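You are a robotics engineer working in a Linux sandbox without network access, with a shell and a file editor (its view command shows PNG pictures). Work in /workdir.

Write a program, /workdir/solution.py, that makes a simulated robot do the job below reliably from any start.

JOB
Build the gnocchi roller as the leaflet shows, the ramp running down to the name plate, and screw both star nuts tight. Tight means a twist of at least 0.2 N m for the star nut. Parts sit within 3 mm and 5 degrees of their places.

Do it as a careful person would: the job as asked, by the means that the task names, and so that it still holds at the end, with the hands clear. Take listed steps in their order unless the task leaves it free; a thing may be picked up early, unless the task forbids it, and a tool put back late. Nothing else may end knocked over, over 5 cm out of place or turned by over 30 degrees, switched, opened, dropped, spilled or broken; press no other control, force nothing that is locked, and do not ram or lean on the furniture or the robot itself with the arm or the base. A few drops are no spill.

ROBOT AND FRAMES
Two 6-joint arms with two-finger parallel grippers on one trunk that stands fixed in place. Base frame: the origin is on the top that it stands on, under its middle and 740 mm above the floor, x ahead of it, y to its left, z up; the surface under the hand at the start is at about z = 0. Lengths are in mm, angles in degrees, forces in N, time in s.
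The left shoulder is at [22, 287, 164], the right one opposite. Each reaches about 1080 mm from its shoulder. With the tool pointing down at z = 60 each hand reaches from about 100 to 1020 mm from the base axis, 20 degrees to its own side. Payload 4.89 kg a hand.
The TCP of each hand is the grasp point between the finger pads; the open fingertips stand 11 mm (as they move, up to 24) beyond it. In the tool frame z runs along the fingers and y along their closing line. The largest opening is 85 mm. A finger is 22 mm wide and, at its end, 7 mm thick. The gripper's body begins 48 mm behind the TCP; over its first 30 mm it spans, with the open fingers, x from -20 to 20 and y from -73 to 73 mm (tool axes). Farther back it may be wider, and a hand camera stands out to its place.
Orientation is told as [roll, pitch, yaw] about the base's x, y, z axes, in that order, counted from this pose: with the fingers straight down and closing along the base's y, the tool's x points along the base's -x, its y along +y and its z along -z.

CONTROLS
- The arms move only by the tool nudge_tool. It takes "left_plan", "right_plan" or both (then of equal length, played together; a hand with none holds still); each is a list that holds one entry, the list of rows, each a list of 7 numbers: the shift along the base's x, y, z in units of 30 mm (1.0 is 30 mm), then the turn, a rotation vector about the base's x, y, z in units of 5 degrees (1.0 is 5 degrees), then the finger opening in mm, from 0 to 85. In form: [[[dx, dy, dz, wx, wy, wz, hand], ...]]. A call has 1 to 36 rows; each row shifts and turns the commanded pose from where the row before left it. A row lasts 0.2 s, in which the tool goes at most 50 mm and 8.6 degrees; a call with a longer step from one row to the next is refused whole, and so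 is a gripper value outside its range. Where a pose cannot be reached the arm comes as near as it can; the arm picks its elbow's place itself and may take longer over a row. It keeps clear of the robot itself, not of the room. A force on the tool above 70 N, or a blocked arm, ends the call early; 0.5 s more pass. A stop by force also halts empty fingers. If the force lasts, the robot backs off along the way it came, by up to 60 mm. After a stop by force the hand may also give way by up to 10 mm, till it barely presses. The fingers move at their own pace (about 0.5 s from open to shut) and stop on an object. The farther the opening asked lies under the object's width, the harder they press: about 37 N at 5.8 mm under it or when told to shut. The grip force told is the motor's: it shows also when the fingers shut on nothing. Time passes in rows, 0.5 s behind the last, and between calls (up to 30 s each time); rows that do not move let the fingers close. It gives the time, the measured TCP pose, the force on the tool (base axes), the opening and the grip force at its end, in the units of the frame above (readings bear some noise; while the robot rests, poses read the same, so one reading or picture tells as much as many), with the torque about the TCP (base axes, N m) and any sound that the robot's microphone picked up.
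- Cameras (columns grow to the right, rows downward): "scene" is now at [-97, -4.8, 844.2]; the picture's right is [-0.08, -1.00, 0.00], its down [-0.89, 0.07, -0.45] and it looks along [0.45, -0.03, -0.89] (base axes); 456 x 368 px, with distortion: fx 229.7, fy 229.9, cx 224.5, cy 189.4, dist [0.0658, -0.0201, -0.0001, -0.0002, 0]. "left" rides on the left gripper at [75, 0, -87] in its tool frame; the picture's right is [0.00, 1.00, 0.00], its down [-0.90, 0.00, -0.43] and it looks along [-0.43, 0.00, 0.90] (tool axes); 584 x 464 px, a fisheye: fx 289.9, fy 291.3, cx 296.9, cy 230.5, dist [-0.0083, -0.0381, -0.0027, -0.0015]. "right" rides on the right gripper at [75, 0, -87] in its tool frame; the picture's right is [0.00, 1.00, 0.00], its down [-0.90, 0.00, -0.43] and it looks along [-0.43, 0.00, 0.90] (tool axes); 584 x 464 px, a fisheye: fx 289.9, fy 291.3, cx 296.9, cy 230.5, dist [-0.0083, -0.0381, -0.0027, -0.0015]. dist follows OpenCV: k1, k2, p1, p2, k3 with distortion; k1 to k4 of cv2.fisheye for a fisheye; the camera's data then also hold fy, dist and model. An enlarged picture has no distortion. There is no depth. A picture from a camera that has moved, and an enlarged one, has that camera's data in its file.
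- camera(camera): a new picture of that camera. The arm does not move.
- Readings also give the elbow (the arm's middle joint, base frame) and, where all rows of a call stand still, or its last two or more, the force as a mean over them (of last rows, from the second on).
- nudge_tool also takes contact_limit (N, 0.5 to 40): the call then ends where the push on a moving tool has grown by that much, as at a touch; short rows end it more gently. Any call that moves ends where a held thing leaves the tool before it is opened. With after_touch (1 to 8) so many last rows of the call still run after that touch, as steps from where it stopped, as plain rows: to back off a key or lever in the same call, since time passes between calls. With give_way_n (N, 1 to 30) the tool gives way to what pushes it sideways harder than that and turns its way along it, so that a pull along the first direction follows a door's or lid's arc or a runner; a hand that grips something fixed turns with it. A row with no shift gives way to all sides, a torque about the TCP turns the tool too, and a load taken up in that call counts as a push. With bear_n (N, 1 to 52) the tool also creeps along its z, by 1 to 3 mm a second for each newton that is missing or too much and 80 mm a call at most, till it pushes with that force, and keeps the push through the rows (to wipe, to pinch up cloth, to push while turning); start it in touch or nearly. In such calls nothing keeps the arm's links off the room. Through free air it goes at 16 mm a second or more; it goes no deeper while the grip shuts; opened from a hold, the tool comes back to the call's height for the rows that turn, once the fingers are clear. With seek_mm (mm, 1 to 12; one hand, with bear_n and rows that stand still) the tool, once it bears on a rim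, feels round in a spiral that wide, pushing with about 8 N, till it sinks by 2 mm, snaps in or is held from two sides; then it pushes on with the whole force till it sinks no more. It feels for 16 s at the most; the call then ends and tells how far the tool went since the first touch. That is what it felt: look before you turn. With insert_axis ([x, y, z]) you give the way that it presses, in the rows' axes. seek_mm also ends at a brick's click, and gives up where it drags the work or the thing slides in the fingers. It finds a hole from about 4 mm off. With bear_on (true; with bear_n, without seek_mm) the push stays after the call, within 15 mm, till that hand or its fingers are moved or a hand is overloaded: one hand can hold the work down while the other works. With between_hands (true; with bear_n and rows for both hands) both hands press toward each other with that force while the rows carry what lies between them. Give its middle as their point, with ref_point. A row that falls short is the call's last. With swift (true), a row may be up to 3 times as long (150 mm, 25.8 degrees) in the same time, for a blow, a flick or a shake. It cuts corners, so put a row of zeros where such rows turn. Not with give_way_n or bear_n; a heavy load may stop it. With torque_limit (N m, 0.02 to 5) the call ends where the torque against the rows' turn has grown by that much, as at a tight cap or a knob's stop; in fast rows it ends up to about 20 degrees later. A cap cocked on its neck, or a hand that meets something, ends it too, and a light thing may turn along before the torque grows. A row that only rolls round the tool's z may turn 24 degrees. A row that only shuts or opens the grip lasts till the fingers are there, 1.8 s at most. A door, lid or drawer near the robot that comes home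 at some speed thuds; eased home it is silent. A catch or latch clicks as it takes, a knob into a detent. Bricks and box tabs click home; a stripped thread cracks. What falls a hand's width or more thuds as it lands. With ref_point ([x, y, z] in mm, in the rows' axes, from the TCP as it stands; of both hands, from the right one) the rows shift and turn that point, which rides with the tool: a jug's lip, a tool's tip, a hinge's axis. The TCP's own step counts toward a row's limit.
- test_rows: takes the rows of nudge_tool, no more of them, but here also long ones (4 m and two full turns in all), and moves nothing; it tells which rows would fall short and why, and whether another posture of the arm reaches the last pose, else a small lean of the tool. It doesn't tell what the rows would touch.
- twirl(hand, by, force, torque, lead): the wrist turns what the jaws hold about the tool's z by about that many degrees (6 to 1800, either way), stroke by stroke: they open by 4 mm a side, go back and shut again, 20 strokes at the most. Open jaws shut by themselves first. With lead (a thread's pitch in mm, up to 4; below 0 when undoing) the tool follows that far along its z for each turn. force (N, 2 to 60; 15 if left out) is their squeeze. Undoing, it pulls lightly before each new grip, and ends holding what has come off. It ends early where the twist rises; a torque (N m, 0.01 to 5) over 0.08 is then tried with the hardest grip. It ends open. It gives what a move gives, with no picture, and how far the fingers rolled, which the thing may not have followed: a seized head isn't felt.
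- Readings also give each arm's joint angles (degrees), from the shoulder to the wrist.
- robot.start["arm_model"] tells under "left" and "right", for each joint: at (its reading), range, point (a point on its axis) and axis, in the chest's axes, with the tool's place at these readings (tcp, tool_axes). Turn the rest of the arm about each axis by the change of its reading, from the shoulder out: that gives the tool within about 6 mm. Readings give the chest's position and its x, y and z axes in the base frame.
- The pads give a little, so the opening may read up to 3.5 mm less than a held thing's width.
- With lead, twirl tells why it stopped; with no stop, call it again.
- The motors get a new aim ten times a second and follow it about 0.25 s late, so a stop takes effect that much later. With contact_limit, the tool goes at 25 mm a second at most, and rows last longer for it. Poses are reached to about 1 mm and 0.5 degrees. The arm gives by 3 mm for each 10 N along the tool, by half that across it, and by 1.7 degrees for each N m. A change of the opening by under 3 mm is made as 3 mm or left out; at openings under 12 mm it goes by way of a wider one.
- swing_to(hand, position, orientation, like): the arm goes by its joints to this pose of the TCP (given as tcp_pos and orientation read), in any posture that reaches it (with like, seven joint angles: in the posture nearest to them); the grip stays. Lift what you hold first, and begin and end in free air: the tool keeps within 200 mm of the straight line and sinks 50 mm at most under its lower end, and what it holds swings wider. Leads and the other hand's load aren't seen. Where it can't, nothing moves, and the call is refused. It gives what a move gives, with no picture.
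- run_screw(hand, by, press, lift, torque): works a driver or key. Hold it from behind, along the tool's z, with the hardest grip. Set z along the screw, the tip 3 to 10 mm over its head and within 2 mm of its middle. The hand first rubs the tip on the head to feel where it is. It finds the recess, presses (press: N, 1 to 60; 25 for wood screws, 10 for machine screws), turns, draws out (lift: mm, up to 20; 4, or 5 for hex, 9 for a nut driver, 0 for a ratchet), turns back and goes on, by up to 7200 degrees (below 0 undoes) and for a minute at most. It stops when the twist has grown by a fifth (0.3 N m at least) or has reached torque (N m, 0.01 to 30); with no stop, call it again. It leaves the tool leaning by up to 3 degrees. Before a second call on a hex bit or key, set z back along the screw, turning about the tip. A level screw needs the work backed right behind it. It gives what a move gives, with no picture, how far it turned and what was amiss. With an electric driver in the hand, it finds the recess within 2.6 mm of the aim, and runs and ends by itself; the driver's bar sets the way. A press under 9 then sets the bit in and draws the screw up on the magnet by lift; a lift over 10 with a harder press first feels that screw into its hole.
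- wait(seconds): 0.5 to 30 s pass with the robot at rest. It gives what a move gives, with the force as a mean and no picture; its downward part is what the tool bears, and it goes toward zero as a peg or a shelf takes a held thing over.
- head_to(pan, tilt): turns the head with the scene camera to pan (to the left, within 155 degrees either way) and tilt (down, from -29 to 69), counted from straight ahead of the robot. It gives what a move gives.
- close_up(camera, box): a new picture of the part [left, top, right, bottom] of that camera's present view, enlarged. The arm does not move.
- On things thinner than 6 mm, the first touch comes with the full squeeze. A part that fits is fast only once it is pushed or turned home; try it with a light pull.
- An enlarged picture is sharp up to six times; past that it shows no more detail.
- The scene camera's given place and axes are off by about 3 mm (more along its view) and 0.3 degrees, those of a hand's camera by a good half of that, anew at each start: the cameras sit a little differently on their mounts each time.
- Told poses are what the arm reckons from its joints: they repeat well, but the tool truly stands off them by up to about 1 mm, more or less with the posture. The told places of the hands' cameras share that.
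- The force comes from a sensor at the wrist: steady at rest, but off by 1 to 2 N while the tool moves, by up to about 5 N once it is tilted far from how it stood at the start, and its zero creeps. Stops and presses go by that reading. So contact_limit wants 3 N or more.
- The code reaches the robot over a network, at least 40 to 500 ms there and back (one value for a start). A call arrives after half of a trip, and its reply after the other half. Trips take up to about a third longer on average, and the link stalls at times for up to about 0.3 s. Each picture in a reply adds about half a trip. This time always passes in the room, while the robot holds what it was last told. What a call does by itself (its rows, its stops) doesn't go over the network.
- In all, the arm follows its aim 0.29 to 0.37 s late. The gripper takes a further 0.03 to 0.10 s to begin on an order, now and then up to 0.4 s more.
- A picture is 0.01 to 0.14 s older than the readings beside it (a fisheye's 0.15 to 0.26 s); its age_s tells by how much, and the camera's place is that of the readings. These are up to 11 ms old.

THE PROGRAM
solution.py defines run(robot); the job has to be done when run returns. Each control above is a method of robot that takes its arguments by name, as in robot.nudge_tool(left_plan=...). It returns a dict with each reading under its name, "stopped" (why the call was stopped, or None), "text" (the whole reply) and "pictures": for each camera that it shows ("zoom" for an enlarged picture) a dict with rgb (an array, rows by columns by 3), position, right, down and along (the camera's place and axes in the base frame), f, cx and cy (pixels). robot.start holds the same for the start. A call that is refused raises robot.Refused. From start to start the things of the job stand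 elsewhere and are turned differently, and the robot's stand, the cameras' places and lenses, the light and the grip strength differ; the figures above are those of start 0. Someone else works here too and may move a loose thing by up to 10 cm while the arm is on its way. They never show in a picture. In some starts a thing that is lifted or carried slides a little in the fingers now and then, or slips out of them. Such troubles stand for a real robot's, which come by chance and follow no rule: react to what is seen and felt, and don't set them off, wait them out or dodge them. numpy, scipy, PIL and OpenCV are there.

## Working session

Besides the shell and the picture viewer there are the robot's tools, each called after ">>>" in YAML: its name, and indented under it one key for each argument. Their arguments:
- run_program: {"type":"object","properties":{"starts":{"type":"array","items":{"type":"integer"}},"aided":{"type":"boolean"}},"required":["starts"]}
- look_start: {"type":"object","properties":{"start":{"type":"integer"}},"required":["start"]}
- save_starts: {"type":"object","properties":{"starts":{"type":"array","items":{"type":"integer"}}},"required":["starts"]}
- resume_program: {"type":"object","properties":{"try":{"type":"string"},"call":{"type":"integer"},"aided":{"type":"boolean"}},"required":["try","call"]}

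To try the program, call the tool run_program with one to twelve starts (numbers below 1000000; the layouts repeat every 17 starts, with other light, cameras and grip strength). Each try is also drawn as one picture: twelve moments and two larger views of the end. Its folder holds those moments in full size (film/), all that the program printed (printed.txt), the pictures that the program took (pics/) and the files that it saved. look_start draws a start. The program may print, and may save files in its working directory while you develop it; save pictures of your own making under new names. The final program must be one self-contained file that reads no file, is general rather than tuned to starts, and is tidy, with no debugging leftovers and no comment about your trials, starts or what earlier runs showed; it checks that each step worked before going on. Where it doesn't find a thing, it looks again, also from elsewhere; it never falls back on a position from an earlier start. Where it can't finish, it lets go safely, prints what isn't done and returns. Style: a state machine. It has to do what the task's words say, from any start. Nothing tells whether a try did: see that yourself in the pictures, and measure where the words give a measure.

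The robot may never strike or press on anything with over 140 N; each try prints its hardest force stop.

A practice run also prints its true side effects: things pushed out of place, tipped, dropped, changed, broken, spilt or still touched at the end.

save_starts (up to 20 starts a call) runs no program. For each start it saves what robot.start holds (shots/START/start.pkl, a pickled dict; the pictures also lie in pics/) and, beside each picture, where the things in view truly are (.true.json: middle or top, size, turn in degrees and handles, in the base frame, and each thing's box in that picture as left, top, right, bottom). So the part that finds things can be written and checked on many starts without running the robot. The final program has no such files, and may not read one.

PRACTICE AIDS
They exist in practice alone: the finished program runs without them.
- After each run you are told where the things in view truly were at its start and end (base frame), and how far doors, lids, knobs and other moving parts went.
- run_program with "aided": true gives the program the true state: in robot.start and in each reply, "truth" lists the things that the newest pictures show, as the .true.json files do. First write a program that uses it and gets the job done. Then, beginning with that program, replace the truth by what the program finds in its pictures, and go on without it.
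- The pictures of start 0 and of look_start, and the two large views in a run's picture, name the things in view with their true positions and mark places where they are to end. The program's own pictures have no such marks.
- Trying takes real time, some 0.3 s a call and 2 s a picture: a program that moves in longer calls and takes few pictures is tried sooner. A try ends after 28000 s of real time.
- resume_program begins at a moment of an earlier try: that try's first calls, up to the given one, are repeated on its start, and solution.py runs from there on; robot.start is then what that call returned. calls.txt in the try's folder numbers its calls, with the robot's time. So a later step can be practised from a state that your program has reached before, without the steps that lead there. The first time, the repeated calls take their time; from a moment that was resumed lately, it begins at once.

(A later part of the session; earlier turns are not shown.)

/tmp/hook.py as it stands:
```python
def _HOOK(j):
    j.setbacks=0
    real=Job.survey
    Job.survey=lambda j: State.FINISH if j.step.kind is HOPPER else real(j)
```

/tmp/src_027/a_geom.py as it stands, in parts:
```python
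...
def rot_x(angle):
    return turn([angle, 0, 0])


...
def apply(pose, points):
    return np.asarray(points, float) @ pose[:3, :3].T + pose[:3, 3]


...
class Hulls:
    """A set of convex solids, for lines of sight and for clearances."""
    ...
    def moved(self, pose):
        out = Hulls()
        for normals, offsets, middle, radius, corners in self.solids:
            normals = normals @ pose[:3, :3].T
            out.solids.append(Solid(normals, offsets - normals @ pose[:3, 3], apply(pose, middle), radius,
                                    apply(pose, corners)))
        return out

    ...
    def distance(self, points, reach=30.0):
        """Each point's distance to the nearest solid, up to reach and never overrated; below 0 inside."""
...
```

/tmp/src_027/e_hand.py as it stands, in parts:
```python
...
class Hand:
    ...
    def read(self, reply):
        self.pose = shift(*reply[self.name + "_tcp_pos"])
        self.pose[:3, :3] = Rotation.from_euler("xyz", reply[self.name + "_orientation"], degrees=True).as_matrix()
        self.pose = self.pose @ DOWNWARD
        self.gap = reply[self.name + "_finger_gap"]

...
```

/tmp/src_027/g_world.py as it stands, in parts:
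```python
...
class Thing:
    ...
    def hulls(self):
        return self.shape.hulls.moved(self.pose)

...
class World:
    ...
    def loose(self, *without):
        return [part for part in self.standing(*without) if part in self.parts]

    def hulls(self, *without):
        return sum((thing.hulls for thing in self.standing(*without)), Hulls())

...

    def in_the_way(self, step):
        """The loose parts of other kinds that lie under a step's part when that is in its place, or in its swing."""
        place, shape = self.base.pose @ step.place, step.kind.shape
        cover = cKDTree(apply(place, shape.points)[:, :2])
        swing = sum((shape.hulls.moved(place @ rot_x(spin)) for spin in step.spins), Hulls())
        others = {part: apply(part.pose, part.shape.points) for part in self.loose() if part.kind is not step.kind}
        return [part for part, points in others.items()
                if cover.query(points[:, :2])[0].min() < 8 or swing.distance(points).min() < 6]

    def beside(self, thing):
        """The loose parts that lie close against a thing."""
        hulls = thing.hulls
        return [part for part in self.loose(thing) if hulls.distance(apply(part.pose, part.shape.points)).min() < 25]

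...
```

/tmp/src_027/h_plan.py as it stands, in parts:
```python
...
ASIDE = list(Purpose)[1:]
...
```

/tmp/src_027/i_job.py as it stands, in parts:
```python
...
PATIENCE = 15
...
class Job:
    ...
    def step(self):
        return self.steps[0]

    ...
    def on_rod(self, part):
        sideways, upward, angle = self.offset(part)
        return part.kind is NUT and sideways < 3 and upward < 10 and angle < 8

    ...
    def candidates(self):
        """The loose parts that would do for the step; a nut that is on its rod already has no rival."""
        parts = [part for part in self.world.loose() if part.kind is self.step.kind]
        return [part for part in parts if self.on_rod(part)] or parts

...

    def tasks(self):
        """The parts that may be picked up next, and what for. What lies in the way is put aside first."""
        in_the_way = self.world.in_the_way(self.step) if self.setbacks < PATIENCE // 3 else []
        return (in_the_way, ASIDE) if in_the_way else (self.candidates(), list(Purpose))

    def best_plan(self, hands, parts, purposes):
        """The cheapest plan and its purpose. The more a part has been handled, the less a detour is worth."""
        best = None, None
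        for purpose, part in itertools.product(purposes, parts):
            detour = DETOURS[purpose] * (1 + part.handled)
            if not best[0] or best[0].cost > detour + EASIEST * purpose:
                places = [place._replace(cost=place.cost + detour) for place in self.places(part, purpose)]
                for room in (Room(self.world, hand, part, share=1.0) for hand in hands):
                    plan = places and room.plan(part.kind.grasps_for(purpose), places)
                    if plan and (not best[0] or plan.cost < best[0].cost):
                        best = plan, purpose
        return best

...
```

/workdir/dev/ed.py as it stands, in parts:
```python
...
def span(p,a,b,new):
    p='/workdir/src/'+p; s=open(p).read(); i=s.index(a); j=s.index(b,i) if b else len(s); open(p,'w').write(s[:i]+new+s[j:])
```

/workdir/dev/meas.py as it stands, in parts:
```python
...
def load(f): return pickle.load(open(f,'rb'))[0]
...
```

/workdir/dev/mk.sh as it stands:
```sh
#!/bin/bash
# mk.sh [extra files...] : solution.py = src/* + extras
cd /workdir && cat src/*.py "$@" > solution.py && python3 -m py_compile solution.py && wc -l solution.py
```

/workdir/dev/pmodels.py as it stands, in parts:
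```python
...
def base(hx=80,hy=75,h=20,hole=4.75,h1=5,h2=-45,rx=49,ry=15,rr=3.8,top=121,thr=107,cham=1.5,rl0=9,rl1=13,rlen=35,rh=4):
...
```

View /workdir/runs/028_start67/film.png

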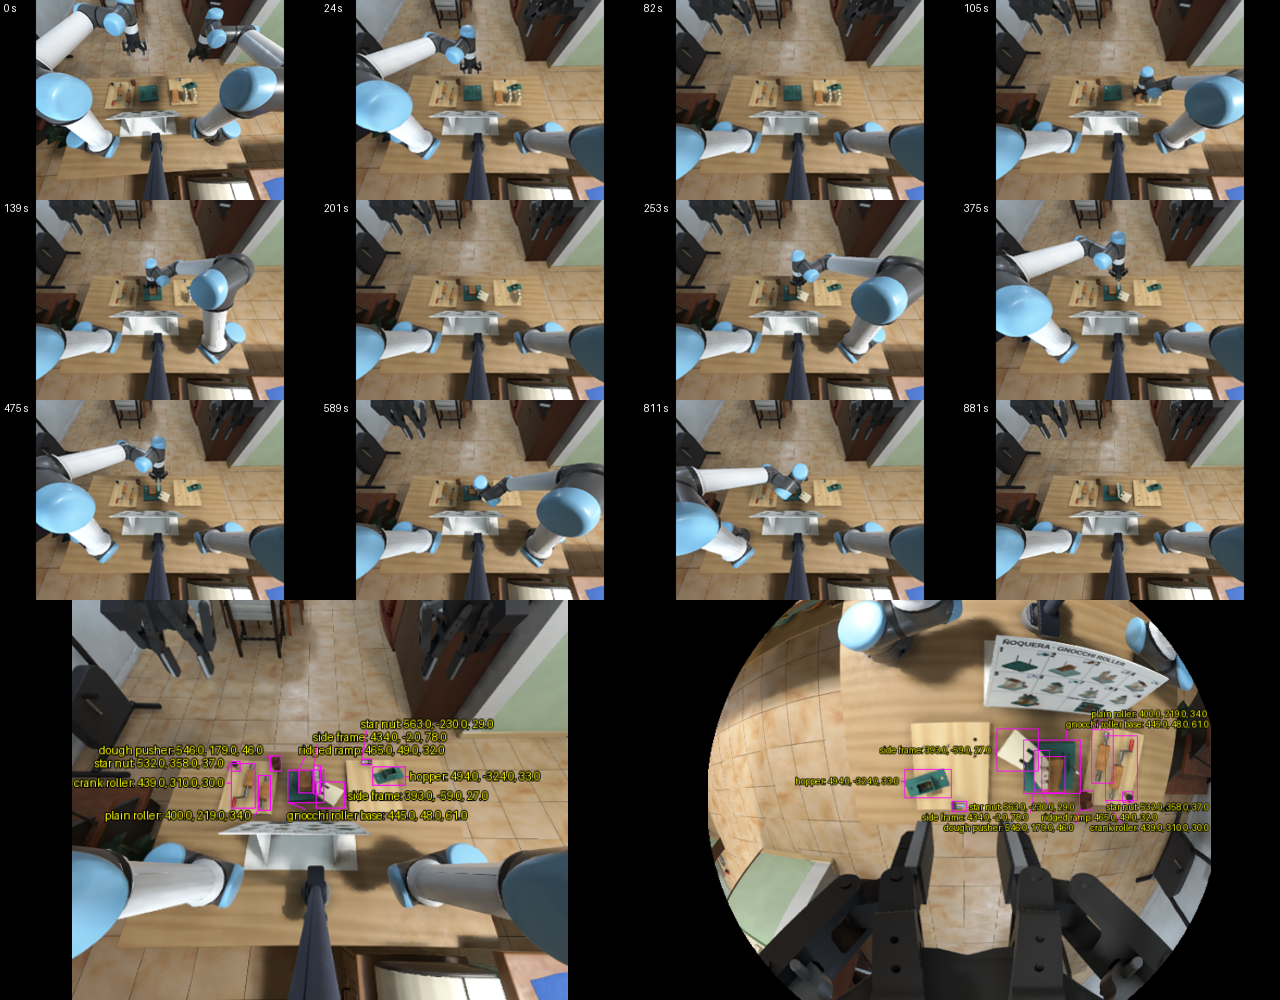

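```bash
cd /workdir && ls runs/028_start67 runs/028_start67/film && grep -n "left the tool" runs/028_start67/calls.txt | head; sed -n 1,5p runs/028_start67/calls.txt; cat dev/res.sh; cat dev/dbg.py | head -80
```

```text
runs/028_start67:
calls.txt
film
film.png
pics
printed.txt
solution.py

runs/028_start67/film:
00_0s.png
01_24s.png
02_82s.png
03_105s.png
04_139s.png
05_201s.png
06_253s.png
07_375s.png
08_475s.png
09_589s.png
10_811s.png
11_881s.png
1 3.5 s nudge_tool
2 7.6 s nudge_tool
3 8.8 s head_to
4 9.0 s camera
5 9.4 s close_up
#!/bin/bash
# res.sh run call [hook.py] : debug build that resumes from a snapshot
cd /workdir; python3 -c "
import base64,zlib
print('_RESUME=%r'%base64.b64encode(zlib.compress(open('runs/$1/snap%04d.pkl'%$2,'rb').read())).decode())" > /tmp/resume_blob.py
dev/mk.sh dev/dbg.py dev/log.py /tmp/resume_blob.py $3


import pickle
np.set_printoptions(precision=2,suppress=True,linewidth=200)
def draw(view,items,others=Hulls()):
    im=view.rgb[:,:,::-1].copy(); im[view.open==0]=im[view.open==0]//4*3+np.array([40,0,0],np.uint8)
    for shape,pose,*txt in items:
        idx=edges_in_view(shape,pose,view,others)
        for q in view.project(apply(pose,shape.edge_points[idx])): cv2.circle(im,tuple((q*16).astype(int)),6,(255,0,255),-1,cv2.LINE_AA,4)
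        if txt: cv2.putText(im,txt[0],tuple(view.project(pose[None,:3,3])[0].clip(10,view.size-30).astype(int)),0,0.5,(0,255,255),1)
    return im
```

```bash
cd /workdir && cat dev/log.py | head -150; cat dev/ed.py; cat dev/mont.py; ls runs/028_start60/pics | tail -20; sed -n 500,560p runs/028_start60/calls.txt
```

```text
import traceback, time as _time, os
_L=open('log.txt','w',buffering=1); _J=[None]; _T=[0.0]; _N=[0]; _TRUTH={}
def log(*a): print(*a,file=_L)
def f1(v): return '['+' '.join('%.1f'%x for x in np.ravel(v))+']'
def ps(p): return 'None' if p is None else '%s tilt%.0f yaw%.0f'%(f1(p[:3,3]),angle_between(p[:3,2],UP),heading(p[:2,0]))
def shot(tag,view,items,others=Hulls()):
    _N[0]+=1; cv2.imwrite('d%03d_%s.jpg'%(_N[0],tag.replace(' ','')),draw(view,items,others),[1,88]); return 'd%03d'%_N[0]
def wrapm(cls,name):
    def deco(f):
        old=getattr(cls,name); setattr(cls,name,lambda self,*a,**k: f(old,self,*a,**k))
    return deco
@wrapm(Body,'call')
def _(old,s,control,**k):
    r=old(s,control,**k); _T[0]=r['time']
    extra={a:b for a,b in r.items() if not a.startswith(('left_','right_','chest','head')) and a not in('text','truth','pictures','time','stopped') and 'joints allow' not in a and not a.startswith('stopped')}
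    if r['stopped'] or extra:
        h=_J[0].hand
        log('    !',control,(r['stopped'] or '').replace('the force on the tool changed by as much as was asked','touch').replace('stopped in ','').split(';')[0][:90],extra or '',*((f1(h.pose[:3,3]),'F',f1(r[h.name+'_wrist_force']),'T',r[h.name+'_torque'],'gap',h.gap) if h else ()))
    return r
for _s in State:
    if _s.value:
        def _mk(s):
            @wrapm(Job,s.value)
            def _(old,j):
                _J[0]=j; log('%s t=%.0f cpu=%.0f wall=%s call~%d %s'%(s.name,_T[0],_time.process_time(),_time.strftime('%H:%M:%S'),_C[0],j.steps[0].name if j.steps else ''))
                pickle.dump(snapshot(j,s),open('snap%04d.pkl'%_C[0],'wb'))
                try: return old(j)
                except Setback as e: log('  SETBACK',e); raise
                except Exception: log(traceback.format_exc()); raise
                finally:
                    if s.name=='CALIBRATE': log('  corr',*[f1(untwist(c.correction)*[1,1,1,10,10,10]) for c in(j.body.camera,*[h.camera for h in j.body.hands])],'base',ps(j.world.base.pose))
                    if s.name=='GRASP': log('  gap',j.hand.gap)
        _mk(_s)
_C=[0]; _M=[]; _S=[None]; _RESUME=None; _HOOK=None
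class Counting:
    def __init__(s,robot,start): s.r,s.start,s.Refused=robot,start,robot.Refused
    def __getattr__(s,n):
        def call(**k):
            _C[0]+=1; return getattr(s.r,n)(**k)
        return call
def snapshot(j,state):
    w=j.world; p=j.plan; ix=lambda t: w.parts.index(t) if t in w.parts else None
    return dict(things=[(t.kind.name,t.pose,t.clarity) for t in(w.base,w.leaflet,*w.boards,*w.parts)],handled=[t.taken_from for t in w.parts],refuted=w.refuted,mounted=list(_M),steps=len(j.steps),
        cams=[(c.correction,c.table_tint) for c in(j.body.camera,*[h.camera for h in j.body.hands])],hands=[(h.pose,h.gap,h.opening) for h in j.body.hands],eye=j.body.eye,trails=[(h.trail,h.shunned) for h in j.body.hands],
        hand=j.hand and j.hand.name,part=ix(j.part),plan=p and (p.cost,p.hand.name,ix(p.part),tuple(p.grasp),p.place,p.opening,p.release),purpose=j.purpose.name,state=state.name,call=_C[0],start=_S[0],
        plain={k:v for k,v in vars(j).items() if k not in('robot','body','world','steps','hand','part','plan','purpose','start')},hold=j.hold)
def restore(robot,s):
    st=dict(s['start']); st['pictures']={k:dict(p,rgb=np.zeros(p['rgb'],np.uint8)) for k,p in st['pictures'].items()}
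    j=Job(Counting(robot,st)); w=j.world; KN={k.name:k for k in globals().values() if isinstance(k,Kind)}; _C[0]=s['call']; _S[0]=s['start']
    w.parts=[Thing(KN[n]) for n,p,c in s['things'][4:]]
    for t,(n,p,c) in zip((w.base,w.leaflet,*w.boards,*w.parts),s['things']): t.pose,t.clarity=p,c
    for t,h in zip(w.parts,s['handled']): t.taken_from=[np.eye(4)]*h if isinstance(h,int) else list(h)
    w.refuted=s.get('refuted',[])
    for n,p in s['mounted']: w.base.shape=w.base.shape.carrying(KN[n].shape,p); _M.append((n,p))
    j.steps=STEPS[len(STEPS)-s['steps']:]; H={h.name:h for h in j.body.hands}
    for c,(a,b) in zip((j.body.camera,*[h.camera for h in j.body.hands]),s['cams']): c.correction,c.table_tint=a,b
    for h,(a,b,c) in zip(j.body.hands,s['hands']): h.pose,h.gap,h.opening=a,b,c
    for h,t in zip(j.body.hands,s.get("trails",())): h.trail,h.shunned=t
    j.body.eye=s['eye']; j.hand=H.get(s['hand']); j.part=None if s['part'] is None else w.parts[s['part']]; j.purpose=Purpose[s['purpose']]; vars(j).update(s['plain'])
    p=s['plan']
    if p: j.plan=Plan(p[0],H[p[1]],None if p[2] is None else w.parts[p[2]],Grasp(*(p[3]+(85.0,))[:6]),*p[4:])
    return j
def run(robot):
    if _RESUME:
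        import base64,zlib
        s=pickle.loads(zlib.decompress(base64.b64decode(_RESUME))); j=restore(robot,s); first=[State[s['state']]]; real=j.start
        if _HOOK: first[0]=_HOOK(j) or first[0]
        j.start=lambda: first.pop() if first else real()
        return j.run()
    _S[0]={k:v for k,v in robot.start.items() if k!='pictures'}; _S[0]['pictures']={k:dict(p,rgb=p['rgb'].shape) for k,p in robot.start['pictures'].items()}
    Job(Counting(robot,robot.start)).run()
@wrapm(World,'mount')
def _(old,w,t):
    _M.append((t.kind.name,inv(w.base.pose)@t.pose)); old(w,t)
@wrapm(Job,'adopt')
def _(old,j,p,pu):
    old(j,p,pu); G=p.part.pose@p.grasp.pose; T=p.place@p.grasp.pose
    log('  plan',pu.name,p.hand.name,'c%.1f'%p.cost,'w',p.grasp.width,'open',p.opening,p.release,'lean %.0f>%.0f'%(angle_between(G[:3,2],-UP),angle_between(T[:3,2],-UP)),'from',ps(p.part.pose),'to',ps(p.place))
_V=[None]
@wrapm(Camera,'zoom')
def _(old,c,boxes):
    _V[0]=old(c,boxes); return _V[0]
def scene_shot(w,v,tag):
    n=shot(tag,v,[(t.shape,t.pose,'%s %.2f'%(t.kind.name,t.clarity)) for t in w.standing(w.mast)])
    log('  ',n,'missing',[t.kind.name for t in(w.base,w.leaflet,*w.boards,*w.parts) if t.pose is None])
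@wrapm(World,'take_stock')
def _(old,w,v,**k):
    old(w,v,**k); scene_shot(w,v,'stock')
@wrapm(World,'note')
def _(old,w,t,s):
    if s.pose is not None and(t.pose is None or t.kind.apart(t.pose,s.pose)>6): log('   note',t.kind.name,ps(s.pose),'m%.2f'%s.merit,'' if t.pose is None else 'moved %.0f'%t.kind.apart(t.pose,s.pose))
    old(w,t,s)
@wrapm(Job,'expect')
def _(old,j,t,v,*a):
    p=t.pose
    try: old(j,t,v,*a)
    finally:
        q=p if t.pose is None else t.pose; o=j.world.hulls(t); s=judge(t.shape,q,v,o)
        log('   see',shot('see'+t.kind.name[:5],v,[(t.shape,q)],o),t.kind.name,'d',f1(np.r_[(q-p)[:3,3],rotvec(q@inv(p))]),'m%.2f e%.2f c%.2f s%.2f'%(s.merit,s.edges,s.colour,s.seen))
@wrapm(Job,'measure_hold')
def _(old,j,v):
    h=j.hold; old(j,v); s=judge(j.part.shape,j.part.pose,v,Hulls()); m=j.part.shape.middle
    log('   hold',shot('hold',v,[(j.part.shape,j.part.pose)]),f1(np.r_[apply(j.hold,m)-apply(h,m),rotvec(j.hold@inv(h))]),'m%.2f e%.2f c%.2f s%.2f'%(s.merit,s.edges,s.colour,s.seen),'gap',j.hand.gap)
@wrapm(Job,'sight_seat')
def _(old,j):
    b=j.world.base; p=b.pose; g=old(j); o=j.world.hulls(b); s=judge(b.shape,b.pose,_V[0],o)
    log('   base',shot('base',_V[0],[(b.shape,b.pose)],o),f1(untwist(inv(p)@b.pose)),'m%.2f s%.2f'%(s.merit,s.seen),'to go',f1(np.r_[(g-j.hand.pose)[:3,3],rotvec(g@inv(j.hand.pose))])); j._goal=g
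    return g
@wrapm(Job,'sight_seated')
def _(old,j):
    b=j.world.base; p=b.pose; r=old(j); o=j.world.hulls(j.part); s=judge(j.part.shape,j.part.pose,_V[0],o)
    log('   seated',shot('seated',_V[0],[(j.part.shape,j.part.pose)],o),r,'off',f1(j.offset(j.part)),'m%.2f s%.2f'%(s.merit,s.seen),'base',f1(untwist(inv(p)@b.pose)))
    return r
@wrapm(Hand,'feel')
def _(old,h,target,force,**k):
    r=old(h,target,force,**k)
    if r: log('    feel short by',f1((h.pose-target)[:3,3]))
    return r
@wrapm(Hand,'reaches')
def _(old,h,stops):
    r=old(h,stops)
    if not r: log('    unreachable',h.name,ps(stops[-1]))
    return r
def sub(p,*pairs):
    p='/workdir/src/'+p; s=open(p).read()
    for a,b in zip(pairs[::2],pairs[1::2]):
        assert s.count(a)==1,(p,a,s.count(a)); s=s.replace(a,b)
    open(p,'w').write(s)
def span(p,a,b,new):
    p='/workdir/src/'+p; s=open(p).read(); i=s.index(a); j=s.index(b,i) if b else len(s); open(p,'w').write(s[:i]+new+s[j:])
import sys,cv2,numpy as np
# mont.py out cols scale [flip] files...
out,cols,sc=sys.argv[1],int(sys.argv[2]),float(sys.argv[3]); fs=sys.argv[4:]
flip=fs[0]=='flip'
if flip: fs=fs[1:]
ims=[]
for f in fs:
    a=cv2.imread(f)
    if flip: a=a[::-1,::-1]
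    a=cv2.resize(a,None,fx=sc,fy=sc,interpolation=cv2.INTER_CUBIC if sc>1 else cv2.INTER_AREA)
    cv2.putText(a,f.split('/')[-1][:-4],(3,14),0,0.5,(0,255,255),1); ims.append(a)
H=max(a.shape[0] for a in ims);W=max(a.shape[1] for a in ims)
ims=[np.pad(a,((0,H-a.shape[0]),(0,W-a.shape[1]),(0,0))) for a in ims]
while len(ims)%cols: ims.append(ims[0]*0)
cv2.imwrite(out,np.vstack([np.hstack(ims[i:i+cols]) for i in range(0,len(ims),cols)]))
660_zoom.json
660_zoom.png
661_zoom.json
661_zoom.png
662_zoom.json
662_zoom.png
663_zoom.json
663_zoom.png
664_zoom.json
664_zoom.png
670_zoom.json
670_zoom.png
672_zoom.json
672_zoom.png
684_zoom.json
684_zoom.png
687_zoom.json
687_zoom.png
695_zoom.json
695_zoom.png
500 975.9 s test_rows
501 976.6 s test_rows
502 982.7 s nudge_tool
503 987.4 s nudge_tool
504 990.2 s nudge_tool
505 993.6 s nudge_tool
506 999.4 s nudge_tool
507 999.5 s close_up
508 999.8 s close_up
509 1000.0 s close_up
510 1000.3 s close_up
511 1000.5 s close_up
512 1000.7 s close_up
513 1000.9 s close_up
514 1001.1 s close_up
515 1001.3 s close_up
516 1024.2 s test_rows
517 1024.3 s test_rows
518 1025.3 s test_rows
519 1025.5 s test_rows
520 1025.6 s test_rows
521 1025.8 s test_rows
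522 1026.0 s test_rows
523 1026.2 s test_rows
524 1026.3 s test_rows
525 1030.8 s nudge_tool
526 1030.9 s close_up
527 1033.6 s nudge_tool
528 1033.7 s close_up
529 1034.4 s test_rows
530 1035.8 s nudge_tool
531 1037.6 s nudge_tool
532 1040.8 s nudge_tool
533 1042.3 s nudge_tool
534 1044.5 s nudge_tool
535 1050.6 s nudge_tool
536 1050.8 s close_up
537 1052.4 s nudge_tool
538 1054.4 s nudge_tool
539 1054.6 s close_up
540 1057.8 s nudge_tool
541 1059.4 s nudge_tool
542 1062.6 s nudge_tool
543 1062.7 s close_up
544 1071.4 s test_rows
545 1071.6 s test_rows
546 1076.8 s nudge_tool
547 1078.2 s test_rows
548 1078.3 s test_rows
549 1083.6 s nudge_tool
550 1083.8 s close_up
551 1086.3 s nudge_tool
552 1086.5 s close_up
553 1087.1 s test_rows
554 1088.4 s nudge_tool
555 1090.0 s nudge_tool
556 1091.4 s nudge_tool
557 1092.8 s nudge_tool
558 1096.2 s nudge_tool
559 1097.7 s nudge_tool
560 1100.0 s nudge_tool
```

```bash
cd /workdir && ls runs/028_start60/pics/*.png | wc -l; python3 - <<'E'
import glob,json
for s in (60,62,65):
    print(s)
    out=[]
    for f in sorted(glob.glob(f'runs/028_start{s}/pics/*.json')):
        j=json.load(open(f)); p=j.get('position')
        if p and p[2]<700: out.append('%s(%d,%d,%d)'%(f.split('/')[-1][:3],*p))
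        elif not out or out[-1]!='|': out.append('|')
    print(' '.join(out[-75:]))
E
```

```text
192
60
074(390,65,156) 084(390,64,184) | 106(482,-331,254) 108(479,-333,250) 118(294,-99,312) 123(295,-98,295) 130(293,-98,234) | 148(431,-282,254) 150(429,-283,250) 162(225,-29,312) 168(225,-29,294) 178(226,-29,235) | 195(65,75,253) 198(66,76,206) 208(246,30,266) 211(246,30,235) 220(247,30,236) | 235(93,124,259) 237(86,133,203) 250(327,126,245) 255(326,129,191) 264(353,155,172) | 278(554,-139,252) 281(555,-139,206) 292(260,43,266) 295(260,42,252) 301(261,42,275) | 334(480,-3,271) 336(480,-5,225) 348(295,9,309) 351(294,7,274) 359(422,-64,254) 362(422,-64,250) 366(277,-22,252) 369(277,-22,302) | 399(222,272,282) 401(222,274,230) 494(212,189,255) 496(212,192,195) | 520(65,252,297) | 544(66,246,294) | 574(152,131,286) 576(137,139,195) 584(442,-13,146) 587(441,-13,127) 591(432,-9,164) 598(551,-79,310) 601(547,-83,220) 611(489,62,83) 614(490,60,66) 618(475,99,84) 622(463,-25,282) 624(460,-24,224) 632(227,77,307) 636(226,79,271) 644(351,6,254) 647(352,3,251) 651(212,59,250) 654(212,58,299) | 670(118,62,292) 672(112,58,205) 684(260,45,315) 687(260,41,282) 695(262,39,295)
62
191(372,4,293) 201(372,4,232) | 218(306,-325,254) 220(306,-324,250) 230(389,100,312) 235(388,100,294) 245(388,100,234) | 261(339,222,254) 264(339,222,205) 272(420,-30,267) 276(422,-29,235) 285(421,-29,237) | 302(511,111,255) 304(514,115,224) 315(374,-189,180) 317(375,-190,166) 322(377,-190,204) 326(390,299,256) 328(389,300,204) 338(572,108,233) 342(573,109,182) 350(615,104,160) | 367(456,-198,233) 369(456,-199,189) 378(289,240,149) 382(288,239,133) 387(278,233,174) 391(339,360,252) 393(338,360,206) 404(466,115,268) 408(466,113,251) 417(465,113,275) | 431(478,397,272) 433(479,399,226) | 459(526,366,301) 461(542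,354,212) 467(535,371,302) 469(536,370,213) 480(415,223,84) 483(415,226,69) 487(378,214,88) 491(504,199,273) 493(504,199,227) 502(433,-82,310) 505(434,-83,274) 513(457,66,255) 516(520,-19,253) 519(410,58,253) 522(410,57,303) | 538(407,-244,239) 540(401,-239,141) 549(406,227,197) 552(402,226,184) 556(442,239,198) 560(285,245,283) 562(286,246,226) 574(473,162,309) 578(476,163,270) 583(538,91,252) 587(534,89,255) 593(423,154,251) 596(422,154,300) | 612(380,-186,287) 614(383,-188,244) 625(440,-33,335) 628(440,-30,307) 636(441,-28,319)
65
120(343,-13,312) 122(345,-14,294) 132(344,-13,234) | 149(306,-324,254) 152(305,-324,251) 161(352,84,311) 166(351,83,294) 177(351,84,233) | 194(299,233,254) 196(299,232,206) 208(409,104,267) 215(408,104,234) 224(410,105,236) | 241(405,170,273) 243(407,171,221) 251(266,47,204) 255(263,48,164) 259(276,42,201) 267(346,268,259) 269(352,268,204) 281(521,107,253) 286(522,107,206) 294(558,103,190) | 309(487,-389,253) 311(488,-391,207) 321(414,-45,267) 323(415,-44,252) 331(415,-45,276) | 350(422,-85,223) 352(420,-97,143) 364(548,-212,196) 367(547,-211,180) 371(576,-243,192) 375(436,-169,273) 378(436,-170,227) 386(411,-93,310) 389(410,-97,272) 397(423,52,256) 402(449,47,252) 405(373,39,252) 408(373,39,301) | 427(431,157,287) 429(432,156,199) 441(361,-139,145) 444(362,-138,128) 448(354,-133,165) 456(494,-221,313) 458(488,-224,217) 467(354,-103,102) 471(354,-104,84) 476(327,-80,108) 480(377,-190,284) 482(376,-190,227) 493(420,2,308) 496(420,0,272) 504(432,148,256) 509(456,144,252) 511(381,137,251) 514(381,137,301) | 530(242,60,287) 532(243,59,210) | 557(265,133,287) 559(266,128,208) 569(413,-44,316) 572(416,-46,285) 579(416,-46,296) 582(382,6,372)
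```

```bash
cd /workdir && rm -f view/a.png; P=runs/028_start60/pics; Q=runs/028_start62/pics; R=runs/028_start65/pics; python3 dev/mont.py view/a.png 4 0.62 $P/399_zoom.png $P/401_zoom.png $P/494_zoom.png $P/496_zoom.png $Q/431_zoom.png $Q/433_zoom.png $Q/459_zoom.png $Q/461_zoom.png $R/530_zoom.png $R/532_zoom.png $R/557_zoom.png $R/559_zoom.png
```

```text
(no output)
```

View /workdir/view/a.png

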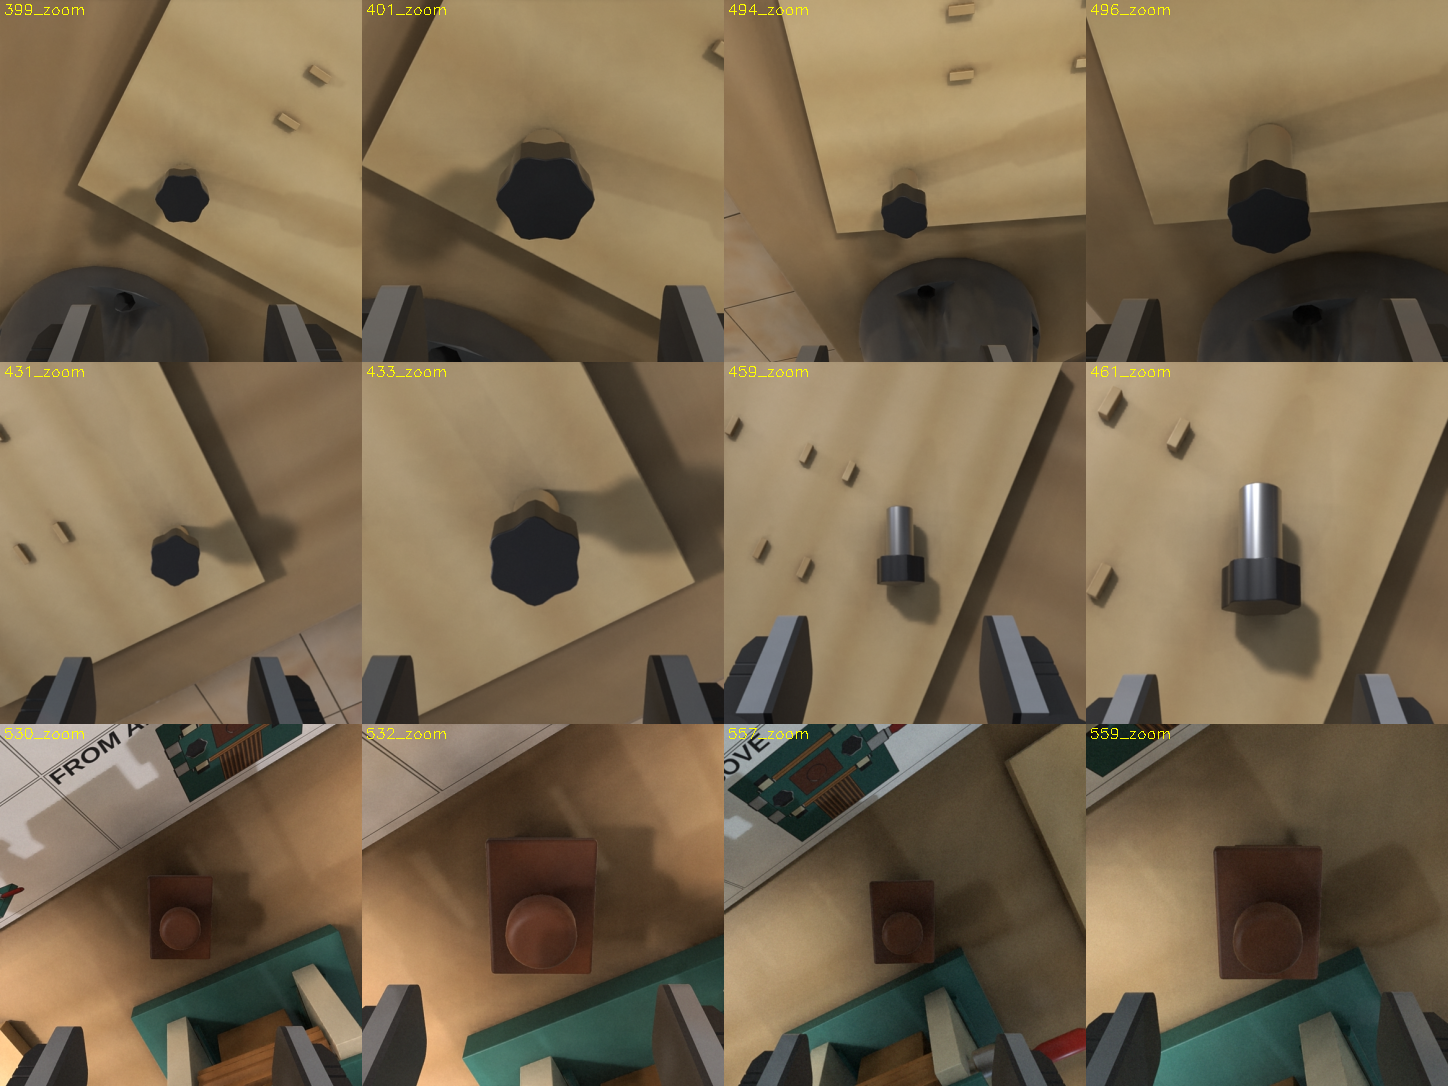

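```bash
cd /workdir && cp -r src /tmp/src_028 && python3 - <<'E'
exec(open('/workdir/dev/ed.py').read())
span('g_world.py','    def in_the_way(self, step):','    def beside(self, thing):','''    def in_the_way(self, step, spare):
        """The loose parts that a step's part would touch in its place. With room to spare, also those that would
        lie under it, or in its swing."""
        place, shape = self.base.pose @ step.place, step.kind.shape
        cover = cKDTree(apply(place, shape.points)[:, :2])
        swing = sum((shape.hulls.moved(place @ rot_x(spin)) for spin in (step.spins if spare else [0])), Hulls())
        others = {part: apply(part.pose, part.shape.points) for part in self.loose()}
        return [part for part, points in others.items()
                if cover.query(points[:, :2])[0].min() < spare or swing.distance(points).min() < 0.75 * spare]

''')
span('i_job.py','    def tasks(self):','    def best_plan(','''    def tasks(self):
        """The parts that may be picked up next, and what for. What lies in the way comes first; it is put aside
        unless it is all that does, and is the part that is needed."""
        parts, spare = self.candidates(), 8.0 * (self.setbacks < PATIENCE // 3)
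        in_the_way = [part for part in self.world.in_the_way(self.step, spare) if not self.on_rod(part)]
        if len(in_the_way) > 1 or not set(in_the_way) <= set(parts):
            return in_the_way, ASIDE
        return in_the_way or parts, list(Purpose)

''')
E
sed -n '/def roller_shape/,/^def /p' src/b_shapes.py; sed -n '/class Hulls/,/^class Shape/p' src/a_geom.py
```

```text
def roller_shape(crank):
    """The axle runs along x; a crank sits at its +x end and hangs toward -z."""
    shape = Shape()
    shape.cone(17.8, 17.8, -39, 39, "wood", ALONG_X)
    for place, end in ((ALONG_X, 88 if crank else 81), (rot_z(180) @ ALONG_X, 81)):
        shape.cone(5, 5, 39, 60.6, "steel", place, rims=(False, False))
        shape.cone(8.9, 8.9, 60.6, end, "steel", place)
    if crank:
        shape.prism(rectangle(6, 29) + [0, -22.6], 88, 93, "steel", SIDEWAYS)
        place = shift(z=-45.2) @ ALONG_X
        shape.cone(6, 8, 94, 99, "red", place, rims=(False, False))
        shape.cone(8, 8, 99, 128, "red", place, rims=(False, False))
        shape.cone(8, 5.5, 128, 132, "red", place, rims=(False, True))
    return shape.finish()


def hopper_shape():
class Hulls:
    """A set of convex solids, for lines of sight and for clearances."""

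    def __init__(self, solids=()):
        self.solids = list(solids)

    def add(self, corners):
        planes = ConvexHull(corners).equations
        planes = planes[np.unique(planes.round(4), axis=0, return_index=True)[1]]
        middle = (corners.min(0) + corners.max(0)) / 2
        radius = np.linalg.norm(corners - middle, axis=1).max()
        self.solids.append(Solid(planes[:, :3], planes[:, 3], middle, radius, corners))

    def moved(self, pose):
        out = Hulls()
        for normals, offsets, middle, radius, corners in self.solids:
            normals = normals @ pose[:3, :3].T
            out.solids.append(Solid(normals, offsets - normals @ pose[:3, 3], apply(pose, middle), radius,
                                    apply(pose, corners)))
        return out

    def __add__(self, other):
        return Hulls(self.solids + other.solids)

    def hides(self, points, eye, margin=-0.2):
        """Which points are hidden from the eye."""
        hidden = np.zeros(len(points), bool)
        sight = eye - points
        length = np.einsum("ij,ij->i", sight, sight)
        for normals, offsets, middle, radius, _ in self.solids:
            share = np.clip(np.einsum("ij,ij->i", middle - points, sight) / length, 0, 1)
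            miss = np.linalg.norm(points + share[:, None] * sight - middle, axis=1)
            near = np.flatnonzero((miss < radius + abs(margin)) & ~hidden)
            if len(near):
                height = points[near] @ normals.T + offsets - margin
                slope = sight[near] @ normals.T
                slope[np.abs(slope) < 1e-9] = 1e-9
                cross = -height / slope
                enter = np.where(slope < 0, cross, 0).max(1).clip(0)
                leave = np.where(slope > 0, cross, 1).min(1).clip(None, 1)
                hidden[near] = enter < leave
        return hidden

    def distance(self, points, reach=30.0):
        """Each point's distance to the nearest solid, up to reach and never overrated; below 0 inside."""
        gap = np.full(len(points), reach)
        x, y, z = np.ascontiguousarray(points.T)
        low, high = points.min(0) - reach, points.max(0) + reach
        for solid in self.solids:
            a, b = solid.corners.min(0), solid.corners.max(0)
            if np.all(a < high) and np.all(b > low):
                a, b = a - reach, b + reach
                near = np.flatnonzero((z < b[2]) & (z > a[2]) & (x < b[0]) & (x > a[0]) & (y < b[1]) & (y > a[1]))
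                if len(near):
                    gap[near] = np.minimum(gap[near], (points[near] @ solid.normals.T + solid.offsets).max(1))
        return gap


class Shape:
```

```bash
cd /workdir && dev/mk.sh dev/dbg.py dev/log.py && df -h /workdir | tail -1 && du -sh runs | tail -1
```

```text
2610 solution.py
/dev/vda        252G  3.8G   78G   5% /
2.2G	runs
```

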